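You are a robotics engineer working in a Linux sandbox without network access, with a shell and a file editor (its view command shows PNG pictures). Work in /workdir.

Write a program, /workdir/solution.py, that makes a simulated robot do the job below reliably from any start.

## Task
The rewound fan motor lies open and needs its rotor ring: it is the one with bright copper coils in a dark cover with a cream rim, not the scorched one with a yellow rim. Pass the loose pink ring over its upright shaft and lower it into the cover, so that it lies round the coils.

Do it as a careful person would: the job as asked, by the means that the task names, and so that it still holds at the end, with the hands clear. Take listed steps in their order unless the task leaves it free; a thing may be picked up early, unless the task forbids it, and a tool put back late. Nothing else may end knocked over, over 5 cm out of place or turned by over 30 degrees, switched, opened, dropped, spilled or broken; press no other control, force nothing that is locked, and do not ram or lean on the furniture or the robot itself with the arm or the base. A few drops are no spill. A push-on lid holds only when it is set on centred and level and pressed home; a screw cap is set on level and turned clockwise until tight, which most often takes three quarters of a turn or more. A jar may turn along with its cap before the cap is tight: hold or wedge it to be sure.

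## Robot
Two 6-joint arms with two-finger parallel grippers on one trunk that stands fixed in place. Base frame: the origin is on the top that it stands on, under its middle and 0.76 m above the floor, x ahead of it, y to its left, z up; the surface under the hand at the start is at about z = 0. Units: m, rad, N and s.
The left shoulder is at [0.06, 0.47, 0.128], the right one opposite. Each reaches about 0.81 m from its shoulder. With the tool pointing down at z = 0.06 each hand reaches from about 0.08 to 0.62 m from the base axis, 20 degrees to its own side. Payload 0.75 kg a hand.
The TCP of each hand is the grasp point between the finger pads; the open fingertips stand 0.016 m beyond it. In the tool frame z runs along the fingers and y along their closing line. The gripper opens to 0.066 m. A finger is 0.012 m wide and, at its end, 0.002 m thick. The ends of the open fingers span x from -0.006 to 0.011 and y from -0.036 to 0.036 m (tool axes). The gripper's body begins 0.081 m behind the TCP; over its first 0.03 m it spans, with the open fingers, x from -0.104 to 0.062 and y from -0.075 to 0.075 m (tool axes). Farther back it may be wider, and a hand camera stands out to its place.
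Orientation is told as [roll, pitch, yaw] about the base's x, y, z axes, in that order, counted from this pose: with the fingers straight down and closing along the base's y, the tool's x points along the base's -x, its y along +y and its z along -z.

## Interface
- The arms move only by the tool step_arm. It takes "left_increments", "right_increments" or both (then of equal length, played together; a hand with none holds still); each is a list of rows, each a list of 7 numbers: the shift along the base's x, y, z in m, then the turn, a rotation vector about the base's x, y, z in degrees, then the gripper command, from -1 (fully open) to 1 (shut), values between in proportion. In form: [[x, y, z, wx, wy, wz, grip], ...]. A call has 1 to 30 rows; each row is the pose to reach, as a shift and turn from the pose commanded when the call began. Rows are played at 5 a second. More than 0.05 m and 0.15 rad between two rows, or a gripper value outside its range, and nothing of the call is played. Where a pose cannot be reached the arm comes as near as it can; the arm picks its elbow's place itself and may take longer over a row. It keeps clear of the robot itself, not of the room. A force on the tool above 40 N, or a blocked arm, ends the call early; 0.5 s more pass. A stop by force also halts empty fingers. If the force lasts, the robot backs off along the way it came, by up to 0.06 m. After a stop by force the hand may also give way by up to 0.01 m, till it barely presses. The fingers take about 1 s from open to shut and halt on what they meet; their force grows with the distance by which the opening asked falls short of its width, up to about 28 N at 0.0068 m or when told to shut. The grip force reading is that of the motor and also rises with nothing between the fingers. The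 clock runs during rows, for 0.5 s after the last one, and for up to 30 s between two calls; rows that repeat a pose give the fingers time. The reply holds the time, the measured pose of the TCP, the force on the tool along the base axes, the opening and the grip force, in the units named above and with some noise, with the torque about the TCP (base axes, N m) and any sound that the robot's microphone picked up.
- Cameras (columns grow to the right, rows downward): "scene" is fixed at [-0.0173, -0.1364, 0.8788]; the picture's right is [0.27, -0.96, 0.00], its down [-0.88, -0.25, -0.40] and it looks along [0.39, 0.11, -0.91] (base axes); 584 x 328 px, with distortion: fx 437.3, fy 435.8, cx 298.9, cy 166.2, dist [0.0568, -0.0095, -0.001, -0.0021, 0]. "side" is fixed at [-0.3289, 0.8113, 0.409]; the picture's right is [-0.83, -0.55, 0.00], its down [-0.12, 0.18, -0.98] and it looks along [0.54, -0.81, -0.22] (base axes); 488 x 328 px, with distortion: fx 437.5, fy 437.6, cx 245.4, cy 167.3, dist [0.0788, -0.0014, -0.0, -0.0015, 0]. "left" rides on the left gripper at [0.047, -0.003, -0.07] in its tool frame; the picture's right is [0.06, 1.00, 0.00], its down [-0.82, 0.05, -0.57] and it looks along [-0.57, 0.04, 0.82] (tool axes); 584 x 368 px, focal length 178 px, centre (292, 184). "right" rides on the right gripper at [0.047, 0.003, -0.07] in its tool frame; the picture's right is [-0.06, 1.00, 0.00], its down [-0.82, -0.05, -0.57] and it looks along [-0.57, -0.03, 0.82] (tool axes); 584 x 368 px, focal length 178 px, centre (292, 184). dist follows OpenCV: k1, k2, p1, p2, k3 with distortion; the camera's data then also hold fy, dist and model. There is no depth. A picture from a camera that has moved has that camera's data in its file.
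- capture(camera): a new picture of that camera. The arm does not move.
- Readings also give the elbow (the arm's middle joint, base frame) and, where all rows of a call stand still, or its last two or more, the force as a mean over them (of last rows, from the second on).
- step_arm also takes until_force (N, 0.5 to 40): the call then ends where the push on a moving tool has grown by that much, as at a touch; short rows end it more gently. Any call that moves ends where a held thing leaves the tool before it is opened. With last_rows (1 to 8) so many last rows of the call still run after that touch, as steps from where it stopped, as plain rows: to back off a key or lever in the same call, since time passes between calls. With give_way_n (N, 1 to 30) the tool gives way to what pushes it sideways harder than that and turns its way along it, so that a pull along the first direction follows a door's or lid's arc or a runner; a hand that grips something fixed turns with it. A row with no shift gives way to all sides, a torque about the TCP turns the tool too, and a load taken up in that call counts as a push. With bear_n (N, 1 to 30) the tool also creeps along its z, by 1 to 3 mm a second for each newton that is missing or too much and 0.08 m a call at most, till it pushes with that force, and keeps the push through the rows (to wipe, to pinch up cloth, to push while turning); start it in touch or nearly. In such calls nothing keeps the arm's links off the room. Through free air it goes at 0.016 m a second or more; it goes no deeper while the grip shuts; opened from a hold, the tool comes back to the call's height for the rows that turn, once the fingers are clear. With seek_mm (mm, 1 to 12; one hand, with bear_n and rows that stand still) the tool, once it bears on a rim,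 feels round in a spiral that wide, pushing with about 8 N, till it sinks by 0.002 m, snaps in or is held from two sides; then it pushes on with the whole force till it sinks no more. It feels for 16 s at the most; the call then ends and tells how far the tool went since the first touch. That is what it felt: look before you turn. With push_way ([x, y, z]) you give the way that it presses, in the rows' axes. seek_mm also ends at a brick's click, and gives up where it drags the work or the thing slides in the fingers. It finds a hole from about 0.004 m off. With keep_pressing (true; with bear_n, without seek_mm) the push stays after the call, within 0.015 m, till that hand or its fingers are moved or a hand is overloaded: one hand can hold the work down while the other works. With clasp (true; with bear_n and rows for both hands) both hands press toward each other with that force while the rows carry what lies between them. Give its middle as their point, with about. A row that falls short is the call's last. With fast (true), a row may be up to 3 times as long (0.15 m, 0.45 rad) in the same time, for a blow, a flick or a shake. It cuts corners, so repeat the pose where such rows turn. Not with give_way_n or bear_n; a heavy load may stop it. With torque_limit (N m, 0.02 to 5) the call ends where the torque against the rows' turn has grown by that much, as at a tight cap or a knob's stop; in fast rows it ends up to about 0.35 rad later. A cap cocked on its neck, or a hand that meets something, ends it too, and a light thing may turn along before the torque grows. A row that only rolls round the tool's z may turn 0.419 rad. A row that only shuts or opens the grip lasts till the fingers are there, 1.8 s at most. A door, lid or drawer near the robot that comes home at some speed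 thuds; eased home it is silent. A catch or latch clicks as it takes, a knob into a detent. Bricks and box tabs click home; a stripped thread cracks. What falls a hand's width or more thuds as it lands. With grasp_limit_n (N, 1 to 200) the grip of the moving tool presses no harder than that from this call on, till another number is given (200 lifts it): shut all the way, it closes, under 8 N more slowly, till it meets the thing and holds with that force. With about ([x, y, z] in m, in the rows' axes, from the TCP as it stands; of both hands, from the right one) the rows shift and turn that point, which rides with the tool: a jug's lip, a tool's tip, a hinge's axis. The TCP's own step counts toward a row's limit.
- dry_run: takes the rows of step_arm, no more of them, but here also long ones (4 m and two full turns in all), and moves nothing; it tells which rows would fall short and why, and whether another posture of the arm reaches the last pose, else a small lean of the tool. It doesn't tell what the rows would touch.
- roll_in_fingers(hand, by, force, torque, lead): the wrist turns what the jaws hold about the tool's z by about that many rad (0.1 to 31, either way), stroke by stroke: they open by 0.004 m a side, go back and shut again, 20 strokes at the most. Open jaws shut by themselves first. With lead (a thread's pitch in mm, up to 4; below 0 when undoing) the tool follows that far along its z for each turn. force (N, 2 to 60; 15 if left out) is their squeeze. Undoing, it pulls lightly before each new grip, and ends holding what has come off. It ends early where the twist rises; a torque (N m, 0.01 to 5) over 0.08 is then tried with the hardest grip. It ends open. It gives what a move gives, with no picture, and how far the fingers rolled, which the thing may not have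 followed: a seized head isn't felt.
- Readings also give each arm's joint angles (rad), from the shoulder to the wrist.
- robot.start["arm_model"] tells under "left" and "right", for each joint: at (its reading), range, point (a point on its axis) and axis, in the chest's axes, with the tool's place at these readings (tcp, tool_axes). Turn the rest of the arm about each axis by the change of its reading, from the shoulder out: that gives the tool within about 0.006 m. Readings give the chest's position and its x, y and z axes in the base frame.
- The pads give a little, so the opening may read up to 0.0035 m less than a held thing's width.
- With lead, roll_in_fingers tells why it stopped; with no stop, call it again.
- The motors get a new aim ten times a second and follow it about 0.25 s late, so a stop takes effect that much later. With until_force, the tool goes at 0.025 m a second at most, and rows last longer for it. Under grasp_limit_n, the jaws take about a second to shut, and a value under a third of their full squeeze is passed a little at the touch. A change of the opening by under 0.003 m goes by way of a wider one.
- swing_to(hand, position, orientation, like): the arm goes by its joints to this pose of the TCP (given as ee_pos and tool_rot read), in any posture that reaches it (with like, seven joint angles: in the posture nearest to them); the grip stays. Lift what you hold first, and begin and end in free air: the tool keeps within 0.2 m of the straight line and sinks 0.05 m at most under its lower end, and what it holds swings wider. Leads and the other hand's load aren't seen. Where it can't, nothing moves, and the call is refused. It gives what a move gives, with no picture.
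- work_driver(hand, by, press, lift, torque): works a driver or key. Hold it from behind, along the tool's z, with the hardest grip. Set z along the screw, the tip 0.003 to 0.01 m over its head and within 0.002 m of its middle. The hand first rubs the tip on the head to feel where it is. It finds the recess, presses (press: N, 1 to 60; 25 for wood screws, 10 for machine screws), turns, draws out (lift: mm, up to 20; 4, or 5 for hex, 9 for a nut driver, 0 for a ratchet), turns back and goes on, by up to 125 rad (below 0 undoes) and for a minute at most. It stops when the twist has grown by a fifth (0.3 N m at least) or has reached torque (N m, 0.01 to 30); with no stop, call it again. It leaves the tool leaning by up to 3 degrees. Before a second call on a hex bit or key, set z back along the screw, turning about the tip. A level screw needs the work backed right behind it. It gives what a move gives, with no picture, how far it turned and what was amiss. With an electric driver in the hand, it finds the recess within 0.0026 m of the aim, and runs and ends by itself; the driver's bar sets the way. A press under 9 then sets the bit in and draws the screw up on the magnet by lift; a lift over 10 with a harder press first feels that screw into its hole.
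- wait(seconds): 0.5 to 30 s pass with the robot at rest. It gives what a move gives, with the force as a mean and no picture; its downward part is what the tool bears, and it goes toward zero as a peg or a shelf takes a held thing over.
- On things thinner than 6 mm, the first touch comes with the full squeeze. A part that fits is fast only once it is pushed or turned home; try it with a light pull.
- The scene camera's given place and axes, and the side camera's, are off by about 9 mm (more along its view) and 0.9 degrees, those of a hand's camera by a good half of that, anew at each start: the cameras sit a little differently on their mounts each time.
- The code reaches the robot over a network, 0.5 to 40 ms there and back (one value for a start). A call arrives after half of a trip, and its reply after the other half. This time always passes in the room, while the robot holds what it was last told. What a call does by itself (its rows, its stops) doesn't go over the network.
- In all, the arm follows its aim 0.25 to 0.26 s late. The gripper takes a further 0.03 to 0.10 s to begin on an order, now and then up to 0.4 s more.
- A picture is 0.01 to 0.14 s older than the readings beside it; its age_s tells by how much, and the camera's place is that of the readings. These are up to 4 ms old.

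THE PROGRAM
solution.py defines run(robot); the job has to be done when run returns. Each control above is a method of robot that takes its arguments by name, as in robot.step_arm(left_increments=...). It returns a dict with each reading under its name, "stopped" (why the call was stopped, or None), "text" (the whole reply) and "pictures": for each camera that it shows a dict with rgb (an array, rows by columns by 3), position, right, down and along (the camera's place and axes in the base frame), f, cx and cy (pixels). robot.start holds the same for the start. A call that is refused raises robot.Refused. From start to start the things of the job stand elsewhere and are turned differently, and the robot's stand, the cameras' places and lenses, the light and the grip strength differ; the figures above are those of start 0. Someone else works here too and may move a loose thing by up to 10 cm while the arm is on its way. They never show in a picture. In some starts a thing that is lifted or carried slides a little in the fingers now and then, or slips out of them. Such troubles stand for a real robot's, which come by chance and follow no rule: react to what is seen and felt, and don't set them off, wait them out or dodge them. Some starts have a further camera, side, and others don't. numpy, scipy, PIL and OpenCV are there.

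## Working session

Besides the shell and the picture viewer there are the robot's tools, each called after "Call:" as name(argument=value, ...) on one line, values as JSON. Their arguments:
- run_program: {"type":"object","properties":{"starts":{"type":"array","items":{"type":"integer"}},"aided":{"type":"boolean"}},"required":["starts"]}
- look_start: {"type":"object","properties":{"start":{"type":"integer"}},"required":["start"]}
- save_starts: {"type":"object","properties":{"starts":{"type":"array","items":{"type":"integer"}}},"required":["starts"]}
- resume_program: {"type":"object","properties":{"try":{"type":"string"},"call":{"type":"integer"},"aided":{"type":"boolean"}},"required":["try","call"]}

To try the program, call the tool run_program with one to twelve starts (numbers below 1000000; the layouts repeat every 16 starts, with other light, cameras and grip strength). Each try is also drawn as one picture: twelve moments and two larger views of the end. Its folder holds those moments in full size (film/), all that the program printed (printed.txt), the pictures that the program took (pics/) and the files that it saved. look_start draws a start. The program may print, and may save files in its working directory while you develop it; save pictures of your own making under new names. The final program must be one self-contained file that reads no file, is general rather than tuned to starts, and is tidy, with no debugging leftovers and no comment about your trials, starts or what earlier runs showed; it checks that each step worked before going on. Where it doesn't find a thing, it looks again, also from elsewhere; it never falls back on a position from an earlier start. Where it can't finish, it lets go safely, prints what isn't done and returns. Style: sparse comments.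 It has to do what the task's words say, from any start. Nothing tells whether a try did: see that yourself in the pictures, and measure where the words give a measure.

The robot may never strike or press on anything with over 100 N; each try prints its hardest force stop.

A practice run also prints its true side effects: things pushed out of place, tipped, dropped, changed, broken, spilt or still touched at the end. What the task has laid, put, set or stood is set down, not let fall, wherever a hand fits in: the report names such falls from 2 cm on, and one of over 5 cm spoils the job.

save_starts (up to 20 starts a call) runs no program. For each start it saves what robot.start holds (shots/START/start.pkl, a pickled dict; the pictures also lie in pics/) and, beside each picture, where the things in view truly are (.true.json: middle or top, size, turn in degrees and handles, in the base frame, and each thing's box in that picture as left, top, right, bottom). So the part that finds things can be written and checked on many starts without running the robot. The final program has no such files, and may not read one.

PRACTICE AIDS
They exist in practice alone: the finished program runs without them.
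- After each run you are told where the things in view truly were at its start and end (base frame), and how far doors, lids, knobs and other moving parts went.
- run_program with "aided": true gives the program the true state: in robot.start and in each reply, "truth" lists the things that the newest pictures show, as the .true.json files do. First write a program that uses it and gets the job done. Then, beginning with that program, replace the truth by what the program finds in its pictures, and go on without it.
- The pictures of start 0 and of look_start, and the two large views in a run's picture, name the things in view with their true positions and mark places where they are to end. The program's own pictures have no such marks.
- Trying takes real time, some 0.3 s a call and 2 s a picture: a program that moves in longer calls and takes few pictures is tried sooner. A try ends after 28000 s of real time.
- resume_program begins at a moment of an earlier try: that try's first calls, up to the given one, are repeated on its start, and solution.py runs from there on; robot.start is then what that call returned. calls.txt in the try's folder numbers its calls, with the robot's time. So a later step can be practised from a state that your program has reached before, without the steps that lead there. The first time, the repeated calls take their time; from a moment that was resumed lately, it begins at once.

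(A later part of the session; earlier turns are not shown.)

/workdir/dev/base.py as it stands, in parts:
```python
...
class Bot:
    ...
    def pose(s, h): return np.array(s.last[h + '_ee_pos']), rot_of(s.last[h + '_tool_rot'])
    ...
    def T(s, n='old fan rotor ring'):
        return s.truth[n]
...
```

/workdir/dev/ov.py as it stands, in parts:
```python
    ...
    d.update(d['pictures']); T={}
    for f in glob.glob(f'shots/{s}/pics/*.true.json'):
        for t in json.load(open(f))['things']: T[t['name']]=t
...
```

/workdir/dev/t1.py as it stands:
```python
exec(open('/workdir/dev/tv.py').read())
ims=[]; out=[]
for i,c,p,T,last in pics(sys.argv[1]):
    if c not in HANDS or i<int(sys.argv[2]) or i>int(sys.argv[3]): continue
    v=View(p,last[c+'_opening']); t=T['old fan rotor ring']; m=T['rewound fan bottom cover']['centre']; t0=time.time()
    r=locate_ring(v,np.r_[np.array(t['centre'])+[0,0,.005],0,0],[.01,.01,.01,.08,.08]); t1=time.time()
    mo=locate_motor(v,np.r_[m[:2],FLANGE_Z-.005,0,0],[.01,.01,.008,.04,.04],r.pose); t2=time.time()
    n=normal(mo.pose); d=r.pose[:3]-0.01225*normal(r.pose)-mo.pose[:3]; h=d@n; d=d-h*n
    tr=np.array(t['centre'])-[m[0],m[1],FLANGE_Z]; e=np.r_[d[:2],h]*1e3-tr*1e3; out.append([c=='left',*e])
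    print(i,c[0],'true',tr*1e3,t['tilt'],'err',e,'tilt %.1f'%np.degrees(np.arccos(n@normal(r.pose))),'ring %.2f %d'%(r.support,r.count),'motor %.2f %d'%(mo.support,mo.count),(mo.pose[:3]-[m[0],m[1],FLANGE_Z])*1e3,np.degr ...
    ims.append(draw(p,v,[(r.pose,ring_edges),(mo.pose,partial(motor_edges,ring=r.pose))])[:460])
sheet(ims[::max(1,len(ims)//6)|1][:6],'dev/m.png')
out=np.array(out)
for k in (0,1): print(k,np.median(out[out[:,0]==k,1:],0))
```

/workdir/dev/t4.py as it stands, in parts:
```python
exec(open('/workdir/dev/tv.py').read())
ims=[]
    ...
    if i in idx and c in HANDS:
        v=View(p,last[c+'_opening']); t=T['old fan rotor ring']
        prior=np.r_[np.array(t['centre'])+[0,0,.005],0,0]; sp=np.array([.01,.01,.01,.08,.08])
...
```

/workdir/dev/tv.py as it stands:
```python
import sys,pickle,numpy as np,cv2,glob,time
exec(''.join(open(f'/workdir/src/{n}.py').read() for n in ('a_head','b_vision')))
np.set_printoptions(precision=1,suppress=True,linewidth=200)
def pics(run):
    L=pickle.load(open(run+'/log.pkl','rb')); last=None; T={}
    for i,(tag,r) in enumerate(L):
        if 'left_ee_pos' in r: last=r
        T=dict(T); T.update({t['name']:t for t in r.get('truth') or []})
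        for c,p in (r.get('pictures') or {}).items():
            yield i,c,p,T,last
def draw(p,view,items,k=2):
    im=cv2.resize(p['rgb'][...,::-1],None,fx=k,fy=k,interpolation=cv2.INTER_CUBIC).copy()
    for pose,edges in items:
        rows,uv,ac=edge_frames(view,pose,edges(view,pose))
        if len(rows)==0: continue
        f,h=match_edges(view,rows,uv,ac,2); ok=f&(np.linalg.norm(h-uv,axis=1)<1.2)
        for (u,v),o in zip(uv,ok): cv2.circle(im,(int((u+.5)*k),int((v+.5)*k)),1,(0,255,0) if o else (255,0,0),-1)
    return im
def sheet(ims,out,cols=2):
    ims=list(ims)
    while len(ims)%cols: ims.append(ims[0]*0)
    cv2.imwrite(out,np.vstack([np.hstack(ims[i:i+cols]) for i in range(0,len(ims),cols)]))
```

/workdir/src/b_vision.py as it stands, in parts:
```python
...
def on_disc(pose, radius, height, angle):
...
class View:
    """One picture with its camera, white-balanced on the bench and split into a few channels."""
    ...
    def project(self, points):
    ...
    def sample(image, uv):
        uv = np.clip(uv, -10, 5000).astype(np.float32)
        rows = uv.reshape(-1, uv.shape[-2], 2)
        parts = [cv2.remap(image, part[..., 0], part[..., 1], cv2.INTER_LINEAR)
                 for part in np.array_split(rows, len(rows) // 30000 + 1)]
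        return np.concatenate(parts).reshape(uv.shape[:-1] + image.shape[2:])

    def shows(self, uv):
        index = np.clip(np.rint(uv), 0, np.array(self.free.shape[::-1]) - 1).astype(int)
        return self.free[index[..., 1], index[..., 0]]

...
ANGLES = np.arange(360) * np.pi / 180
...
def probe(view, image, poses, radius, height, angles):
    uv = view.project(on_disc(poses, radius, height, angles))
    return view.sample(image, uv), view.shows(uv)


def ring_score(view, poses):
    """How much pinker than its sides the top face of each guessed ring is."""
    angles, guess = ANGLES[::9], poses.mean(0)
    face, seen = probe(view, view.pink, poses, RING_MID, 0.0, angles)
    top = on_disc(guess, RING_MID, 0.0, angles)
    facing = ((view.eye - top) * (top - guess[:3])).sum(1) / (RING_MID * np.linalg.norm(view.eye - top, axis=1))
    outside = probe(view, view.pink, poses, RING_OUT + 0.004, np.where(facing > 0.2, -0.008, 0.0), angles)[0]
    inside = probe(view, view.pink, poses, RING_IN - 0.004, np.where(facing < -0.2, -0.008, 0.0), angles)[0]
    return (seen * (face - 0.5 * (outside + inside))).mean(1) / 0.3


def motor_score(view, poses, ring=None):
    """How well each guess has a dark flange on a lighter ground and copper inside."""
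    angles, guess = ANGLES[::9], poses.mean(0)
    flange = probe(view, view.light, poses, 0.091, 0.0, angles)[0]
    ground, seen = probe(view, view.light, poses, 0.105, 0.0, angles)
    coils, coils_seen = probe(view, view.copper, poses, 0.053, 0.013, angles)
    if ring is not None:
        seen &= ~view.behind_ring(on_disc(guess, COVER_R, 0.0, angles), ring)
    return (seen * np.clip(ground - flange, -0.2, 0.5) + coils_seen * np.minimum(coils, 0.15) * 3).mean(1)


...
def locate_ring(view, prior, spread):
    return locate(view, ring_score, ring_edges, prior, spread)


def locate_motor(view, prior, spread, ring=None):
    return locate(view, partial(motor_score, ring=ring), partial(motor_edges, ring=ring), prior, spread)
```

```bash
cd /workdir; export OMP_NUM_THREADS=1 OPENBLAS_NUM_THREADS=1; python - <<'E'
s=open('src/b_vision.py').read()
a=s.index('def ring_score'); b=s.index('def motor_score')
s=s[:a]+'''def ring_score(view, poses):
    """How much pinker than their sides the top face and the foot of each guessed ring are."""
    angles, guess = ANGLES[::9], poses.mean(0)
    top = on_disc(guess, RING_MID, 0.0, angles)
    facing = ((view.eye - top) * (top - guess[:3])).sum(1) / (RING_MID * np.linalg.norm(view.eye - top, axis=1))
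    face, seen = probe(view, view.pink, poses, RING_MID, 0.0, angles)
    outside = probe(view, view.pink, poses, RING_OUT + 0.003, np.where(facing > 0.2, -0.008, 0.0), angles)[0]
    inside = probe(view, view.pink, poses, RING_IN - 0.003, np.where(facing < -0.2, -0.008, 0.0), angles)[0]
    score = (seen * (face - 0.75 * (outside + inside))).sum(1)
    far = angles[facing < -0.5]
    if len(far):
        foot, seen = probe(view, view.pink, poses, RING_IN, -0.0225, far)
        sides = sum(probe(view, view.pink, poses, RING_IN, height, far)[0] for height in (-0.014, -0.031))
        score += (seen * (foot - 0.75 * sides)).sum(1)
    return score / (0.3 * len(angles))


'''+s[b:]
open('src/b_vision.py','w').write(s)
E
python dev/t1.py runs/015_start2 14 45 | cut -c1-150; python dev/t1.py runs/013_start9 10 60 | cut -c1-150
```

```text
14 r true [   2. -125.  141.] 4 err [ 1.9 -3.8  3.3] tilt 4.0 ring 0.66 368 motor 0.74 156 [ -4.   -2.6 -14.3] [0.1 2.4] 0.8 0.6
16 r true [  1.   1. 145.] 3 err [-0.4 -2.3  4.9] tilt 3.7 ring 0.63 349 motor 0.87 183 [ -0.6  -4.1 -12.2] [0.2 2.4] 0.9 0.5
18 r true [  1.   1. 145.] 3 err [-0.5 -1.   4.8] tilt 3.7 ring 0.62 343 motor 0.89 190 [ -0.7  -4.7 -12.1] [0.2 2.2] 0.8 0.5
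19 l true [  1.   1. 145.] 3 err [-2.2  3.   6.6] tilt 2.0 ring 0.42 168 motor 0.87 188 [10.2 -2.2 -8.4] [-1.9 -0.3] 0.9 0.6
22 r true [-1.  3. 85.] 1 err [-0.6 -2.1  4.2] tilt 1.1 ring 0.57 305 motor 0.81 199 [ -1.3  -2.4 -11.1] [0.2 2.2] 0.9 0.6
24 r true [ 1.  0. 39.] 1 err [-0.1 -1.9  3.6] tilt 0.8 ring 0.54 283 motor 0.70 164 [ -1.9  -0.8 -10.1] [0.2 2.1] 0.9 0.6
25 l true [ 1.  0. 39.] 1 err [-1.3  2.3  3.2] tilt 1.5 ring 0.43 230 motor 0.84 189 [ 4.5 -4.  -6.3] [-1.9 -0.4] 0.9 0.5
27 r true [ 1.  0. 39.] 1 err [ 0.2 -1.8  2.7] tilt 1.0 ring 0.53 280 motor 0.70 163 [-2.2 -1.  -9.9] [0.2 2.1] 0.9 0.7
28 l true [ 1.  0. 39.] 1 err [-1.1  2.3  2.4] tilt 1.6 ring 0.41 218 motor 0.86 193 [ 4.4 -4.  -6. ] [-1.9 -0.4] 0.8 0.7
30 r true [ 2.  1. 37.] 1 err [-0.6 -2.6  3.5] tilt 0.9 ring 0.54 284 motor 0.70 160 [-2.  -0.7 -9.8] [0.2 2.1] 0.9 0.6
31 l true [ 2.  1. 37.] 1 err [-1.7  1.8  3.5] tilt 1.5 ring 0.41 219 motor 0.84 185 [ 4.5 -3.9 -6.2] [-1.9 -0.4] 0.7 0.7
33 r true [ 5.  1. 29.] 1 err [ 0.4 -1.1 -0.9] tilt 3.6 ring 0.53 275 motor 0.68 75 [-2.  -0.8 -5.5] [ 0.2 -1. ] 1.0 0.7
34 l true [ 5.  1. 29.] 1 err [-1.2  2.5  4. ] tilt 1.5 ring 0.43 227 motor 0.81 129 [ 3.7 -3.9 -6.3] [-1.8 -0.4] 1.0 0.6
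36 r true [ 6.  1. 20.] 1 err [-0.5 -2.8  2. ] tilt 2.6 ring 0.47 237 motor 0.71 41 [-1.4  0.2 -8. ] [-0.3 -0.2] 0.7 0.4
37 l true [ 6.  1. 20.] 1 err [-1.8  2.5  3.1] tilt 2.9 ring 0.40 214 motor 0.76 69 [ 3.1 -4.1 -4.9] [-1.2  0.8] 0.7 0.5
39 r true [ 6.  1. 17.] 4 err [-1.5 -4.1  9.6] tilt 4.0 ring 0.42 199 motor 0.55 80 [ -1.   -0.  -15.5] [0.2 3.5] 1.0 0.6
40 l true [ 6.  1. 17.] 4 err [ 1.  -2.8  1.7] tilt 3.3 ring 0.36 200 motor 0.00 0 [ 0.  0. -5.] [0. 0.] 0.9 0.3
42 r true [ 0.  1. 25.] 6 err [ 0.4 -0.4 -2.3] tilt 2.8 ring 0.48 226 motor 0.74 102 [-3.3 -1.3 -4.3] [3.  1.2] 0.8 0.6
43 l true [ 0.  1. 25.] 6 err [-1.8  2.6  5.2] tilt 4.6 ring 0.36 190 motor 0.77 36 [ 3.6 -4.6 -7.5] [-0.2  0.3] 0.8 0.5
45 r true [ 4.  0. 36.] 6 err [ 0.1 -1.2  2.2] tilt 5.9 ring 0.52 244 motor 0.63 144 [-2.4 -1.1 -9.6] [0.2 2.1] 0.8 0.7
0 [-0.3 -2.   3.4]
1 [-1.5  2.4  3.3]
10 r true [ -69. -242.  -24.] 0 err [ 4.   0.5 -4.7] tilt 0.9 ring 0.67 389 motor 0.14 4 [ 2.   1.2 -1.3] [0.5 0.2] 0.5 0.4
13 r true [ -69. -181.  140.] 5 err [-1.9 -0.2 -4.4] tilt 3.9 ring 0.72 442 motor 0.82 71 [11.4 -1.9 -7.5] [-1.2  2.1] 0.6 0.4
15 r true [  2.   4. 146.] 2 err [-0.8 -2.8  4.1] tilt 1.3 ring 0.61 376 motor 0.88 199 [  8.8   2.5 -10.3] [-0.4  1.4] 0.7 0.4
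17 r true [  0.   3. 139.] 5 err [-0.4 -2.4  3.9] tilt 4.7 ring 0.64 390 motor 0.87 196 [  8.3   2.3 -10.5] [-0.5  1.3] 0.6 0.4
18 l true [  0.   3. 139.] 5 err [-0.7  1.2  5.3] tilt 5.5 ring 0.41 191 motor 0.87 184 [-8.5  5.4 -2.7] [ 0.5 -0.9] 0.6 0.4
21 r true [-2.  1. 81.] 12 err [-0.5 -1.6  3.6] tilt 12.0 ring 0.59 256 motor 0.85 205 [  7.1   3.3 -10.3] [-0.4  0.8] 0.6 0.4
23 r true [-1. -2. 52.] 11 err [-1.1 -1.8  2.7] tilt 11.0 ring 0.57 270 motor 0.65 156 [ 6.9  3.7 -9.4] [-0.4  0.8] 0.7 0.4
25 r true [-1. -2. 51.] 10 err [-0.7 -1.2  3. ] tilt 9.9 ring 0.61 312 motor 0.70 168 [ 6.9  3.8 -9.6] [-0.3  0.8] 0.8 0.4
27 r true [ 0.  1. 52.] 7 err [-0.6 -1.8  2.3] tilt 7.6 ring 0.57 331 motor 0.70 170 [ 6.7  3.7 -9.3] [-0.5  0.8] 0.6 0.4
28 l true [ 0.  1. 52.] 7 err [-1.1  1.6  2.9] tilt 7.6 ring 0.43 231 motor 0.80 177 [-7.3  4.  -1. ] [ 0.5 -1.5] 0.8 0.4
31 r true [ 0.  2. 50.] 6 err [-0.3 -1.9  2.5] tilt 6.6 ring 0.56 335 motor 0.72 176 [ 6.7  3.7 -9.3] [-0.5  0.8] 0.7 0.5
33 r true [ 1.  2. 47.] 6 err [-0.8 -1.1  1.9] tilt 5.8 ring 0.59 365 motor 0.69 171 [ 6.9  3.9 -8.9] [-0.5  0.8] 0.9 0.6
35 r true [ 1.  2. 42.] 5 err [-0.5 -1.2  1.9] tilt 5.6 ring 0.58 358 motor 0.74 178 [ 6.8  4.1 -8.7] [-0.7  0.8] 0.9 0.6
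37 r true [ 1.  2. 37.] 5 err [-0.2 -1.2  1.5] tilt 5.6 ring 0.60 375 motor 0.69 158 [ 6.6  4.  -8.7] [-0.6  0.9] 0.7 0.7
39 r true [ 2.  2. 31.] 5 err [-0.7 -2.1  3. ] tilt 5.2 ring 0.58 365 motor 0.81 176 [ 6.6  4.2 -8.5] [-0.6  0.8] 0.9 0.7
41 r true [ 2.  2. 26.] 5 err [-0.5 -1.6  2.6] tilt 5.0 ring 0.58 363 motor 0.78 152 [ 6.4  4.3 -8.6] [-0.7  0.8] 0.9 0.6
43 r true [ 2.  2. 22.] 5 err [-0.5 -2.   2.3] tilt 5.1 ring 0.59 367 motor 0.77 119 [ 6.3  4.4 -8.4] [-0.7  0.9] 0.9 0.6
45 r true [ 2.  3. 16.] 5 err [-2.5 -5.  -0.8] tilt 5.4 ring 0.44 259 motor 0.57 25 [ 6.4  4.4 -5.5] [ 0.  -0.1] 1.0 0.5
47 r true [ 2.  2. 12.] 5 err [ 0.4 -2.3  1.5] tilt 3.2 ring 0.51 320 motor 0.65 43 [ 5.9  4.4 -6.5] [-0.4  0.1] 0.7 0.7
48 l true [ 2.  2. 12.] 5 err [-0.7  1.7  4.4] tilt 6.4 ring 0.28 145 motor 0.65 26 [-7.   3.3 -3. ] [ 0.1 -0.3] 0.8 0.5
51 r true [ 1.  2. -4.] 0 err [-0.1 -2.4 -0.6] tilt 1.1 ring 0.40 259 motor 0.32 33 [ 6.5  4.3 -4.4] [0.  0.1] 0.9 0.6
53 r true [ 1.  2. -4.] 0 err [-0.1 -2.5  4.9] tilt 0.8 ring 0.42 225 motor 0.81 79 [ 7.1  3.8 -8.7] [-0.3  1.2] 1.0 0.6
54 l true [ 1.  2. -4.] 0 err [-0.4  2.6  7.9] tilt 1.9 ring 0.34 177 motor 0.84 87 [-7.6  4.4 -2.3] [ 0.2 -0.5] 0.8 0.5
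0 [-0.5 -1.8  2.3]
1 [-0.7  1.6  4.9]
```

Call:
save_starts(starts=[16,17,18,19,20,21,22,23,24,25,26,27,28,29,30,31])

```text
shots/16: start.pkl, pics/000_scene.true.json, pics/000_right.true.json, pics/000_left.true.json, pics/000_side.true.json
shots/17: start.pkl, pics/000_scene.true.json, pics/000_right.true.json, pics/000_left.true.json, pics/000_side.true.json
shots/18: start.pkl, pics/000_scene.true.json, pics/000_right.true.json, pics/000_left.true.json, pics/000_side.true.json
shots/19: start.pkl, pics/000_scene.true.json, pics/000_right.true.json, pics/000_left.true.json, pics/000_side.true.json
shots/20: start.pkl, pics/000_scene.true.json, pics/000_right.true.json, pics/000_left.true.json, pics/000_side.true.json
shots/21: start.pkl, pics/000_scene.true.json, pics/000_right.true.json, pics/000_left.true.json, pics/000_side.true.json
shots/22: start.pkl, pics/000_scene.true.json, pics/000_right.true.json, pics/000_left.true.json, pics/000_side.true.json
shots/23: start.pkl, pics/000_scene.true.json, pics/000_right.true.json, pics/000_left.true.json, pics/000_side.true.json
shots/24: start.pkl, pics/000_scene.true.json, pics/000_right.true.json, pics/000_left.true.json, pics/000_side.true.json
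shots/25: start.pkl, pics/000_scene.true.json, pics/000_right.true.json, pics/000_left.true.json, pics/000_side.true.json
shots/26: start.pkl, pics/000_scene.true.json, pics/000_right.true.json, pics/000_left.true.json, pics/000_side.true.json
shots/27: start.pkl, pics/000_scene.true.json, pics/000_right.true.json, pics/000_left.true.json, pics/000_side.true.json
shots/28: start.pkl, pics/000_scene.true.json, pics/000_right.true.json, pics/000_left.true.json, pics/000_side.true.json
shots/29: start.pkl, pics/000_scene.true.json, pics/000_right.true.json, pics/000_left.true.json, pics/000_side.true.json
shots/30: start.pkl, pics/000_scene.true.json, pics/000_right.true.json, pics/000_left.true.json, pics/000_side.true.json
shots/31: start.pkl, pics/000_scene.true.json, pics/000_right.true.json, pics/000_left.true.json, pics/000_side.true.json
```

```bash
cd /workdir; python - <<'E'
import pickle,cv2,numpy as np
ims=[pickle.load(open(f'shots/{s}/start.pkl','rb'))['pictures']['scene']['rgb'][...,::-1] for s in range(16,28)]
print([i.shape for i in ims])
ims=[cv2.resize(i,(584,328)) for i in ims]
cv2.imwrite('dev/m.png',np.vstack([np.hstack(ims[i:i+3]) for i in range(0,12,3)]))
E
```

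```text
[(328, 584, 3), (328, 584, 3), (328, 584, 3), (328, 584, 3), (328, 584, 3), (328, 584, 3), (328, 584, 3), (328, 584, 3), (328, 584, 3), (328, 584, 3), (328, 584, 3), (328, 584, 3)]
```

View /workdir/dev/m.png

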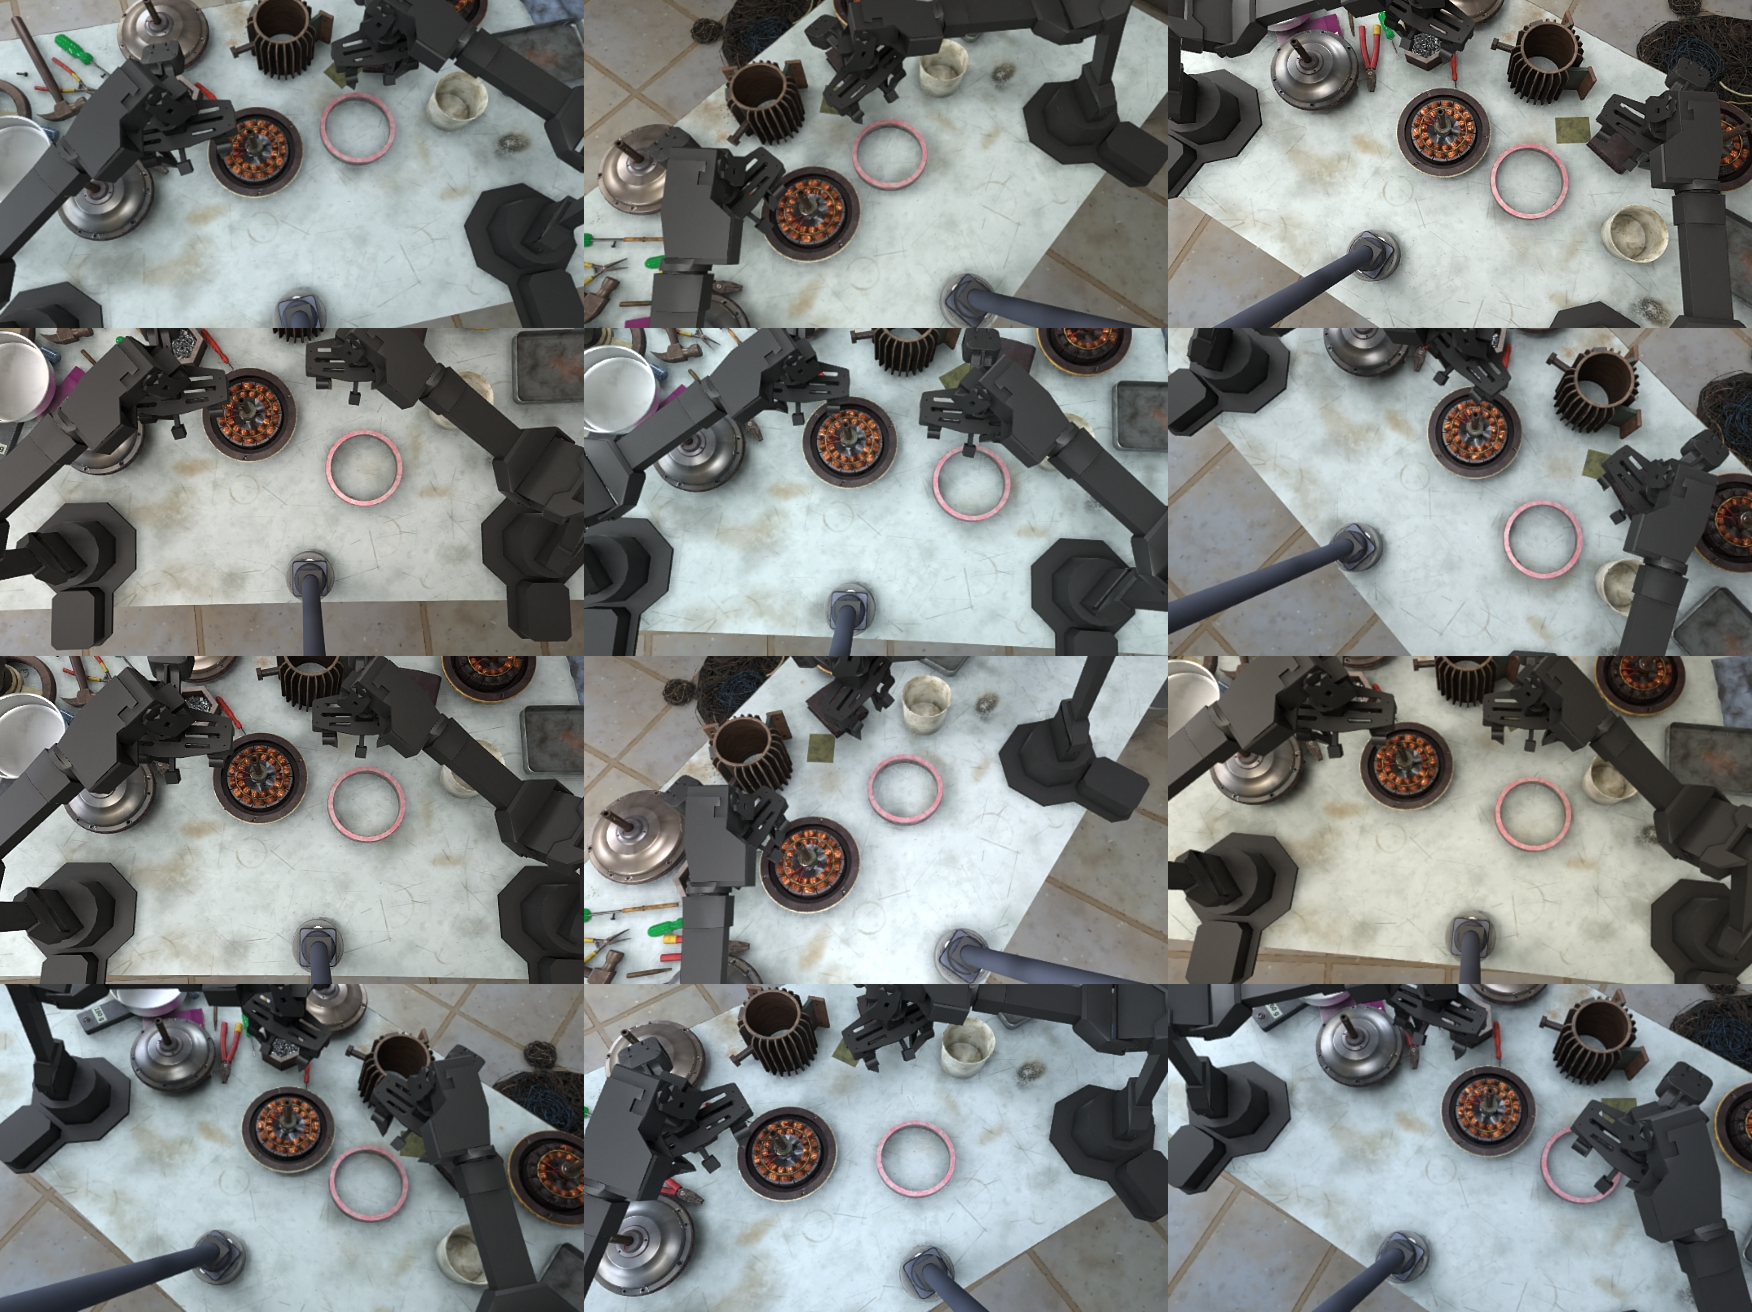

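```bash
cd /workdir; export OMP_NUM_THREADS=1 OPENBLAS_NUM_THREADS=1; cat >> src/b_vision.py <<'E'


def round_marks(view, image, height, band, blanks, count):
    """Where a plan view at that height shows a bright band of these radii between blank ones."""
    cell = 0.004
    x, y = np.meshgrid(np.arange(-0.1, 0.8, cell), np.arange(-0.8, 0.8, cell), indexing='ij')
    uv = view.project(np.stack([x, y, np.full_like(x, height)], -1))
    plan = view.sample(image, uv) * view.shows(uv)
    radius = cell * np.hypot(*(np.indices((53, 53)) - 26))
    masks = [(radius > low) & (radius < high) for low, high in (band, *blanks)]
    kernel = masks[0] / masks[0].sum() - sum(mask / mask.sum() for mask in masks[1:]) / len(blanks)
    score = cv2.filter2D(plan, -1, kernel.astype(np.float32), borderType=cv2.BORDER_CONSTANT)
    for _ in range(count):
        at = np.unravel_index(np.argmax(score), score.shape)
        if score[at] < 0.015:
            return
        yield np.array([x[at], y[at]])
        score[np.hypot(x - x[at], y - y[at]) < 0.08] = 0
E
cat > dev/t5.py <<'E'
exec(open('/workdir/dev/tv.py').read())
import json
np.set_printoptions(precision=2,suppress=True,linewidth=200)
for s in range(int(sys.argv[1]),int(sys.argv[2])):
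    S=pickle.load(open(f'shots/{s}/start.pkl','rb')); T={}
    for f in glob.glob(f'shots/{s}/pics/*.true.json'): T.update({t['name']:t for t in json.load(open(f))['things']})
    for c in sys.argv[3:]:
        v=View(S['pictures'][c],S.get(c+'_opening'))
        sp=[.012,.012,.012,.015,.015] if c=='scene' else [.02,.02,.015,.06,.06]
        o=f'{s} {c[0]}'
        for xy in round_marks(v,v.pink,RING_H,(.070,.081),((.056,.066),(.085,.095)),2):
            f=locate_ring(v,np.r_[xy,RING_H,0,0],sp); e=(f.pose[:3]-T['old fan rotor ring']['centre']-[0,0,.0122])*1e3
            o+=' | R %s %.2f %d'%(e.round(),f.support,f.count)
        for xy in round_marks(v,v.copper,.05,(.03,.062),((.075,.1),),2):
            f=locate_motor(v,np.r_[xy,FLANGE_Z,0,0],sp); e=(f.pose[:3]-T['rewound fan bottom cover']['centre']-[0,0,.018])*1e3
            A=ANGLES[::2]
            uv=v.project(on_disc(f.pose,np.repeat([.04,.047,.054,.06],len(A)),.013,np.tile(A,4))); ok=v.shows(uv); px=v.sample(v.rgb,uv[None])[0][ok]
            cop=px[:,0]-px[:,2]; 
            rim=np.stack([v.sample(v.rgb,v.project(on_disc(f.pose,r,h,A))[None])[0] for r,h in ((.098,0),(.0995,0),(.1,-.003))]); okr=v.shows(v.project(on_disc(f.pose,.1,0,A)))
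            y=((rim[...,1]-rim[...,2])/(rim.mean(-1)+.15)).max(0)[okr]
            o+=' | M %s %.2f %d cop %.2f %.2f yel %s'%(e.round(),f.support,f.count,np.percentile(cop,90) if len(cop) else 0,ok.mean(),np.percentile(y,[50,80]) if len(y) else 0)
        print(o)
E
python dev/t5.py 0 32 scene
```

```text
0 s | R [ 8. -4. 21.] 0.76 133 | R [127. 433.  -1.] 0.14 21 | M [16. -2.  3.] 0.81 165 cop 0.54 1.00 yel [0.04 0.07] | M [ 292. -502.    4.] 0.37 69 cop 0.37 1.00 yel [0.01 0.05]
1 s | R [-5. -8. 17.] 0.78 138 | R [ 39. 542.   1.] 0.17 30 | M [ 5. -7. -0.] 0.88 183 cop 0.52 1.00 yel [0.04 0.07] | M [ 269. -508.    4.] 0.49 86 cop 0.40 1.00 yel [0.01 0.07]
2 s | R [-10. -20.  10.] 0.80 141 | R [111. 391.   2.] 0.15 25 | M [ -2. -19. -11.] 0.91 190 cop 0.57 1.00 yel [0.04 0.05] | M [   9. -476.    4.] 0.06 13 cop 0.15 1.00 yel [-0.01  0.  ]
3 s | R [11. -2. 14.] 0.83 150 | R [139.  78.  -2.] 0.12 21 | M [11. -1. -0.] 0.76 171 cop 0.52 1.00 yel [0.04 0.05] | M [ 1. 77.  4.] 0.17 39 cop 0.36 1.00 yel [-0.    0.05]
4 s | R [1. 5. 5.] 0.77 129 | R [ 94. 248.  -2.] 0.30 52 | M [ 9.  1. -9.] 0.91 197 cop 0.57 1.00 yel [0.05 0.06] | M [  31. -445.    9.] 0.14 24 cop 0.18 1.00 yel [0.   0.01]
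5 s | R [-2. -1. 16.] 0.75 131 | R [154. 460.  -3.] 0.14 24 | M [ 2. -1.  1.] 0.90 193 cop 0.54 1.00 yel [0.04 0.06] | M [ 244. -117.    7.] 0.23 29 cop 0.10 0.73 yel [-0.    0.03]
6 s | R [  7. -24.  22.] 0.78 140 | R [190. 408.   1.] 0.12 19 | M [ 16. -23.   6.] 0.82 169 cop 0.50 1.00 yel [0.04 0.07] | M [ 280. -521.   14.] 0.81 149 cop 0.37 1.00 yel [0.08 0.2 ]
7 s | R [ -0. -13.   7.] 0.79 140 | R [185. 442.  -0.] 0.14 22 | M [  8. -12. -16.] 0.88 177 cop 0.53 1.00 yel [0.04 0.06] | M [ 271. -507.   -3.] 0.65 120 cop 0.37 1.00 yel [0.05 0.11]
8 s | R [-7.  7.  5.] 0.84 149 | R [170. 414.  -3.] 0.17 29 | M [ -4.   8. -13.] 0.92 191 cop 0.53 1.00 yel [0.05 0.06] | M [ 267. -482.   -3.] 0.91 111 cop 0.38 0.68 yel [0.18 0.23]
9 s | R [13. 12.  1.] 0.80 139 | R [109. 426.   1.] 0.13 21 | M [ 15.  13. -18.] 0.85 173 cop 0.54 1.00 yel [0.03 0.06] | M [ 291. -473.   -6.] 0.64 122 cop 0.40 1.00 yel [0.04 0.1 ]
10 s | R [-9. -5. 11.] 0.77 112 | R [235. 347.   4.] 0.22 25 | M [-1.  1. -9.] 0.88 129 cop 0.48 1.00 yel [0.03 0.06] | M [ 269. -495.    1.] 0.82 124 cop 0.39 1.00 yel [0.08 0.18]
11 s | R [13. -6.  4.] 0.85 129 | R [ -4. 536.  -2.] 0.14 23 | M [ 15.  -7. -11.] 0.78 147 cop 0.54 1.00 yel [0.03 0.03] | M [399. 203.   1.] 0.08 15 cop 0.14 1.00 yel [0.01 0.03]
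12 s | R [10. -3.  7.] 0.82 154 | R [ 84. 520.   5.] 0.18 26 | M [ 19.  -1. -10.] 0.92 189 cop 0.57 1.00 yel [0.04 0.07] | M [312. 111.   3.] 0.22 28 cop 0.17 0.81 yel [0.   0.01]
13 s | R [ 5. -1. -2.] 0.78 131 | R [203. 447.   1.] 0.14 20 | M [ 14.  -0. -19.] 0.85 159 cop 0.53 1.00 yel [0.04 0.06] | M [ 275. -495.  -10.] 0.76 135 cop 0.37 1.00 yel [0.07 0.13]
14 s | R [ 7. 10.  8.] 0.79 132 | R [ 51. 246.  12.] 0.30 53 | M [13.  8. -7.] 0.86 184 cop 0.54 1.00 yel [0.04 0.06] | M [404. 205.   2.] 0.12 18 cop 0.19 1.00 yel [0.04 0.06]
15 s | R [-16.   1.  -8.] 0.82 145 | R [163. 539.   2.] 0.17 30 | M [ -6.  -1. -24.] 0.82 167 cop 0.50 1.00 yel [0.04 0.06] | M [ 248. -492.   -8.] 0.48 48 cop 0.38 0.52 yel [0.01 0.15]
16 s | R [8. 8. 6.] 0.77 132 | R [209. 253.  -3.] 0.17 27 | M [ 17.   6. -10.] 0.78 165 cop 0.51 1.00 yel [0.04 0.06] | M [  37. -431.    1.] 0.12 23 cop 0.15 1.00 yel [-0.  0.]
17 s | R [-16.  16.  -3.] 0.75 126 | R [ 24. 205.   1.] 0.33 60 | M [ -8.  11. -21.] 0.79 176 cop 0.57 1.00 yel [0.04 0.06] | M [291. 157.   0.] 0.27 58 cop 0.16 1.00 yel [0.   0.04]
18 s | R [11. 10.  9.] 0.74 133 | R [ 48. 545.  11.] 0.21 34 | M [14. 13. -8.] 0.90 188 cop 0.57 1.00 yel [0.04 0.05] | M [ 279. -474.    7.] 0.33 57 cop 0.31 1.00 yel [0.01 0.07]
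19 s | R [ 12. -13.   3.] 0.77 138 | R [236. 355.  -1.] 0.15 25 | M [ 15. -13. -13.] 0.80 173 cop 0.54 1.00 yel [0.05 0.05] | M [-49.  45.   4.] 0.10 22 cop 0.38 1.00 yel [0.01 0.06]
20 s | R [-2.  9.  7.] 0.73 132 | R [157. 750.   6.] 0.30 47 | M [ 3.  8. -7.] 0.83 176 cop 0.53 1.00 yel [0.04 0.05] | M [ 269. -485.   -2.] 0.79 81 cop 0.42 0.43 yel [0.21 0.24]
21 s | R [10. -1. 21.] 0.74 137 | R [265. 289.   2.] 0.11 17 | M [12.  1.  4.] 0.83 177 cop 0.56 1.00 yel [0.04 0.05] | M [ 286. -493.    7.] 0.38 50 cop 0.40 0.59 yel [0.07 0.13]
22 s | R [ 3. -4.  7.] 0.85 152 | R [255. 234.   5.] 0.14 22 | M [  9.  -5. -10.] 0.86 182 cop 0.50 1.00 yel [0.05 0.06] | M [ 273. -499.    1.] 0.83 85 cop 0.38 0.43 yel [0.2  0.23]
23 s | R [-21.   2.  18.] 0.72 121 | R [ 40. 229.  -2.] 0.30 54 | M [-17.  -1.   0.] 0.83 184 cop 0.60 1.00 yel [0.04 0.06] | M [391.  97.  -1.] 0.10 17 cop 0.21 1.00 yel [0.02 0.05]
24 s | R [12.  6.  1.] 0.73 129 | R [ 351. -216.    4.] 0.44 50 | M [ 16.   8. -12.] 0.84 173 cop 0.50 1.00 yel [0.05 0.07] | M [ 286. -484.  -12.] 0.88 107 cop 0.37 0.66 yel [0.18 0.23]
25 s | R [-3. 12. 10.] 0.77 140 | R [ 36. 550.  15.] 0.19 28 | M [ 3. 16. -5.] 0.86 175 cop 0.57 1.00 yel [0.03 0.07] | M [ 270. -478.   -1.] 0.72 105 cop 0.41 0.72 yel [0.18 0.24]
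26 s | R [-3. 13. 17.] 0.71 129 | R [156. 226.   5.] 0.38 67 | M [ 1. 13.  4.] 0.90 197 cop 0.54 1.00 yel [0.04 0.06] | M [409. 198.  -2.] 0.08 14 cop 0.20 1.00 yel [0.04 0.06]
27 s | R [ 17. -12.  17.] 0.55 101 | R [117. 337.   1.] 0.21 34 | M [ 21. -11.  -2.] 0.89 188 cop 0.56 1.00 yel [0.04 0.05] | M [-386.  287.    2.] 0.08 18 cop 0.16 1.00 yel [-0.01  0.02]
28 s | R [ 9.  8. 13.] 0.73 111 | R [ 58. 209.   9.] 0.32 54 | M [13.  5.  3.] 0.91 189 cop 0.61 1.00 yel [0.04 0.05] | M [  28. -457.    3.] 0.10 15 cop 0.18 1.00 yel [-0.01  0.  ]
29 s | R [ -8. -14.   8.] 0.72 128 | R [119. 526.   9.] 0.18 29 | M [  2. -12. -14.] 0.78 151 cop 0.50 1.00 yel [0.04 0.07] | M [ 265. -508.    1.] 0.81 143 cop 0.37 1.00 yel [0.07 0.18]
30 s | R [-0. 11. 15.] 0.77 131 | R [ 99. 598.  -1.] 0.13 12 | M [ 3.  9. -1.] 0.70 155 cop 0.54 1.00 yel [0.04 0.05] | M [304. 156.  21.] 0.46 84 cop 0.18 1.00 yel [0.   0.03]
31 s | R [ 3. 21. 15.] 0.76 126 | R [ 397. -227.   -1.] 0.52 46 | M [ 8. 22.  4.] 0.90 176 cop 0.55 1.00 yel [0.04 0.05] | M [ 278. -476.   -2.] 0.87 84 cop 0.43 0.47 yel [0.2  0.23]
```

```bash
cd /workdir; export OMP_NUM_THREADS=1 OPENBLAS_NUM_THREADS=1; python - <<'E'
import json,glob,pickle,numpy as np
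for s in range(16):
    T={}
    for f in glob.glob(f'shots/{s}/pics/*.true.json'): T.update({t['name']:t for t in json.load(open(f))['things']})
    S=pickle.load(open(f'shots/{s}/start.pkl','rb'))
    m=np.array(T['rewound fan bottom cover']['centre'][:2]); r=np.array(T['old fan rotor ring']['centre'][:2])
    print(s,m,(r-m).round(3),S['left_ee_pos'],S['right_ee_pos'],S['chest position'])
T={}
for f in glob.glob(f'shots/4/pics/*.true.json'): T.update({t['name']:t for t in json.load(open(f))['things']})
m=np.array(T['rewound fan bottom cover']['centre'][:2])
for n,t in T.items():
    d=np.array(t['centre'][:2])-m
    if np.hypot(*d)<0.45: print(n,d.round(3),t.get('size'),t.get('foot_top_z'))
E
python dev/t5.py 0 6 left right | cut -c1-260
```

```text
0 [0.34 0.02] [ 0.011 -0.224] [0.3445, 0.0832, 0.2203] [0.3348, -0.2512, 0.2224] [0.0002, -0.0001, 0.1281]
1 [0.34 0.07] [-0.029 -0.206] [0.3309, 0.1273, 0.2213] [0.3262, -0.1361, 0.2212] [-0.0, -0.0001, 0.1279]
2 [0.29 0.02] [ 0.006 -0.207] [0.3375, 0.1082, 0.2209] [0.3864, -0.2516, 0.2217] [-0.0002, 0.0, 0.128]
3 [0.34 0.12] [-0.115 -0.239] [0.3101, 0.1723, 0.2779] [0.3462, -0.0737, 0.221] [-0.0, -0.0, 0.1282]
4 [0.34 0.02] [-0.072 -0.258] [0.3391, 0.1021, 0.2212] [0.2998, -0.1881, 0.2604] [-0.0, 0.0001, 0.1279]
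5 [0.34 0.02] [-0.043 -0.26 ] [0.3447, 0.0826, 0.2428] [0.2929, -0.1999, 0.2952] [0.0002, -0.0, 0.1283]
6 [0.34 0.12] [-0.052 -0.223] [0.302, 0.1854, 0.2437] [0.349, -0.0607, 0.242] [0.0002, 0.0001, 0.128]
7 [0.34 0.02] [-0.059 -0.249] [0.3471, 0.0714, 0.2199] [0.2931, -0.1995, 0.2841] [0.0, -0.0003, 0.1279]
8 [0.34 0.17] [-0.074 -0.278] [0.3238, 0.2658, 0.2973] [0.3517, -0.0438, 0.22] [-0.0001, 0.0, 0.1279]
9 [0.29 0.07] [ 0.016 -0.202] [0.3271, 0.1365, 0.2213] [0.3187, -0.1537, 0.222] [-0.0, 0.0001, 0.1281]
10 [0.34 0.12] [-0.136 -0.221] [0.2837, 0.2123, 0.3059] [0.2813, -0.0712, 0.2753] [-0.0, 0.0, 0.1281]
11 [0.34 0.02] [ 0.01  -0.219] [0.3497, 0.0586, 0.2204] [0.415, -0.2832, 0.2221] [0.0001, 0.0001, 0.128]
12 [0.29 0.02] [-0.028 -0.207] [0.3437, 0.0862, 0.2202] [0.3984, -0.2517, 0.2213] [0.0001, -0.0002, 0.128]
13 [0.34 0.07] [-0.073 -0.245] [0.3397, 0.1011, 0.2205] [0.3092, -0.1716, 0.2874] [0.0, 0.0001, 0.1279]
14 [0.34 0.07] [-0.048 -0.25 ] [0.3371, 0.1089, 0.2216] [0.3055, -0.1786, 0.247] [0.0001, 0.0, 0.128]
15 [0.34 0.07] [-0.125 -0.247] [0.3334, 0.1204, 0.221] [0.3276, -0.1351, 0.2219] [-0.0, -0.0001, 0.1279]
old fan rotor ring [-0.072 -0.258] [0.162, 0.162, 0.025] [0.0, 0.025]
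rewound fan bottom cover [0. 0.] [0.2, 0.2, 0.036] [0.0, 0.036]
rewound fan stator [0. 0.] [0.135, 0.135, 0.145] [0.005, 0.15]
hexagonal pot [0.153 0.145] [0.108, 0.094, 0.04] [0.0, 0.04]
thin screwdriver [0.131 0.056] [0.153, 0.013, 0.013] [0.0, 0.013]
grey fan top cover [-0.032  0.302] [0.18, 0.18, 0.043] [0.052, 0.095]
combination pliers handle [0.079 0.238] None None
grey fan stator [-0.032  0.302] [0.124, 0.124, 0.145] [0.021, 0.166]
combination pliers [0.061 0.244] [0.16, 0.036, 0.017] [-0.001, 0.015]
grey fan bottom cover [-0.032  0.302] [0.184, 0.184, 0.036] [0.016, 0.052]
short screwdriver [0.134 0.232] [0.123, 0.02, 0.02] [0.0, 0.02]
plastic tub [ 0.01 -0.43] [0.108, 0.105, 0.087] [0.0, 0.087]
slot insulating paper [ 0.16  -0.232] None None
notebook [0.    0.339] [0.185, 0.14, 0.016] [0.0, 0.016]
finned motor housing [ 0.252 -0.105] [0.228, 0.185, 0.135] [0.0, 0.135]
pin punch [0.12 0.33] [0.078, 0.01, 0.01] [-0.002, 0.011]
0 l | R [ 22.  13. -16.] 0.73 228 | R [133. 450.   1.] 0.20 10 | M [ 20.  10. -10.] 0.86 231 cop 0.68 0.94 yel [0.06 0.07] | M [ 20.  10. -10.] 0.86 230 cop 0.68 0.94 yel [0.06 0.07]
0 r | R [ 5.  3. -3.] 0.70 149 | R [  9. 254.  -7.] 0.31 104 | M [ 14.   7. -10.] 0.81 264 cop 0.65 1.00 yel [0.07 0.11] | M [  13. -455.   -5.] 0.07 17 cop 0.17 1.00 yel [-0.    0.01]
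1 l | R [-20.  -3.  18.] 0.86 202 | R [ 36. 552. -13.] 0.11 27 | M [-13.  -7.   4.] 0.85 255 cop 0.69 1.00 yel [0.06 0.08] | M [ -5. -19. -42.] 0.44 136 cop 0.63 1.00 yel [0.   0.01]
1 r | R [-2.  8. -1.] 0.72 219 | R [ 58. 487.   2.] 0.41 20 | M [-5.  9. -6.] 0.67 226 cop 0.67 1.00 yel [0.01 0.11] | M [  16. -444.   12.] 0.09 25 cop 0.17 1.00 yel [0.   0.02]
2 l | R [ 6.  5. -7.] 0.76 194 | R [ 37. 516.   7.] 0.15 46 | M [ 10.   0. -13.] 0.86 232 cop 0.71 0.94 yel [0.05 0.07] | M [ 10.   0. -13.] 0.88 237 cop 0.71 0.94 yel [0.05 0.07]
2 r | R [-1. -6. -1.] 0.82 154 | R [ 96. 305.  -9.] 0.22 40 | M [-2. -9. -8.] 0.82 136 cop 0.69 0.34 yel [0.08 0.13] | M [ 91. -24.   5.] 0.12 31 cop 0.48 1.00 yel [-0.01  0.05]
3 l | R [-12.  26. -11.] 0.84 129 | R [150. 594.   1.] 0.17 34 | M [  5.  11. -13.] 0.93 201 cop 0.58 1.00 yel [0.04 0.05] | M [  5.  11. -13.] 0.94 205 cop 0.58 1.00 yel [0.04 0.05]
3 r | R [-2.  3. 10.] 0.79 119 | R [ 108. -102.    1.] 0.07 22 | M [-12.   8.   5.] 0.76 220 cop 0.67 1.00 yel [0.03 0.1 ] | M [  13. -457.    4.] 0.07 24 cop 0.16 1.00 yel [-0.    0.01]
4 l | R [5. 6. 0.] 0.68 109 | R [103. 565.   2.] 0.16 39 | M [  7.  -4. -11.] 0.89 262 cop 0.67 1.00 yel [0.05 0.07] | M [  7.  -4. -11.] 0.88 261 cop 0.67 1.00 yel [0.05 0.07]
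4 r | R [ 3. -9. 11.] 0.68 194 | R [187. 456.  -0.] 0.10 17 | M [-2. -6. -0.] 0.82 219 cop 0.61 1.00 yel [0.06 0.09] | M [  39. -480.  -18.] 0.14 24 cop 0.17 0.92 yel [0.   0.06]
5 l | R [2. 3. 1.] 0.81 155 | R [ 56. 611.  -7.] 0.11 27 | M [ 3. -3. -4.] 0.80 241 cop 0.72 1.00 yel [0.06 0.07] | M [13. -7. -8.] 0.43 119 cop 0.67 1.00 yel [0.01 0.04]
5 r | R [12. -5. -5.] 0.75 162 | R [157. 435.   6.] 0.11 18 | M [  5.  -1. -15.] 0.82 190 cop 0.64 1.00 yel [0.06 0.09] | M [  40. -450.   -2.] 0.17 24 cop 0.19 0.73 yel [0.   0.01]
```

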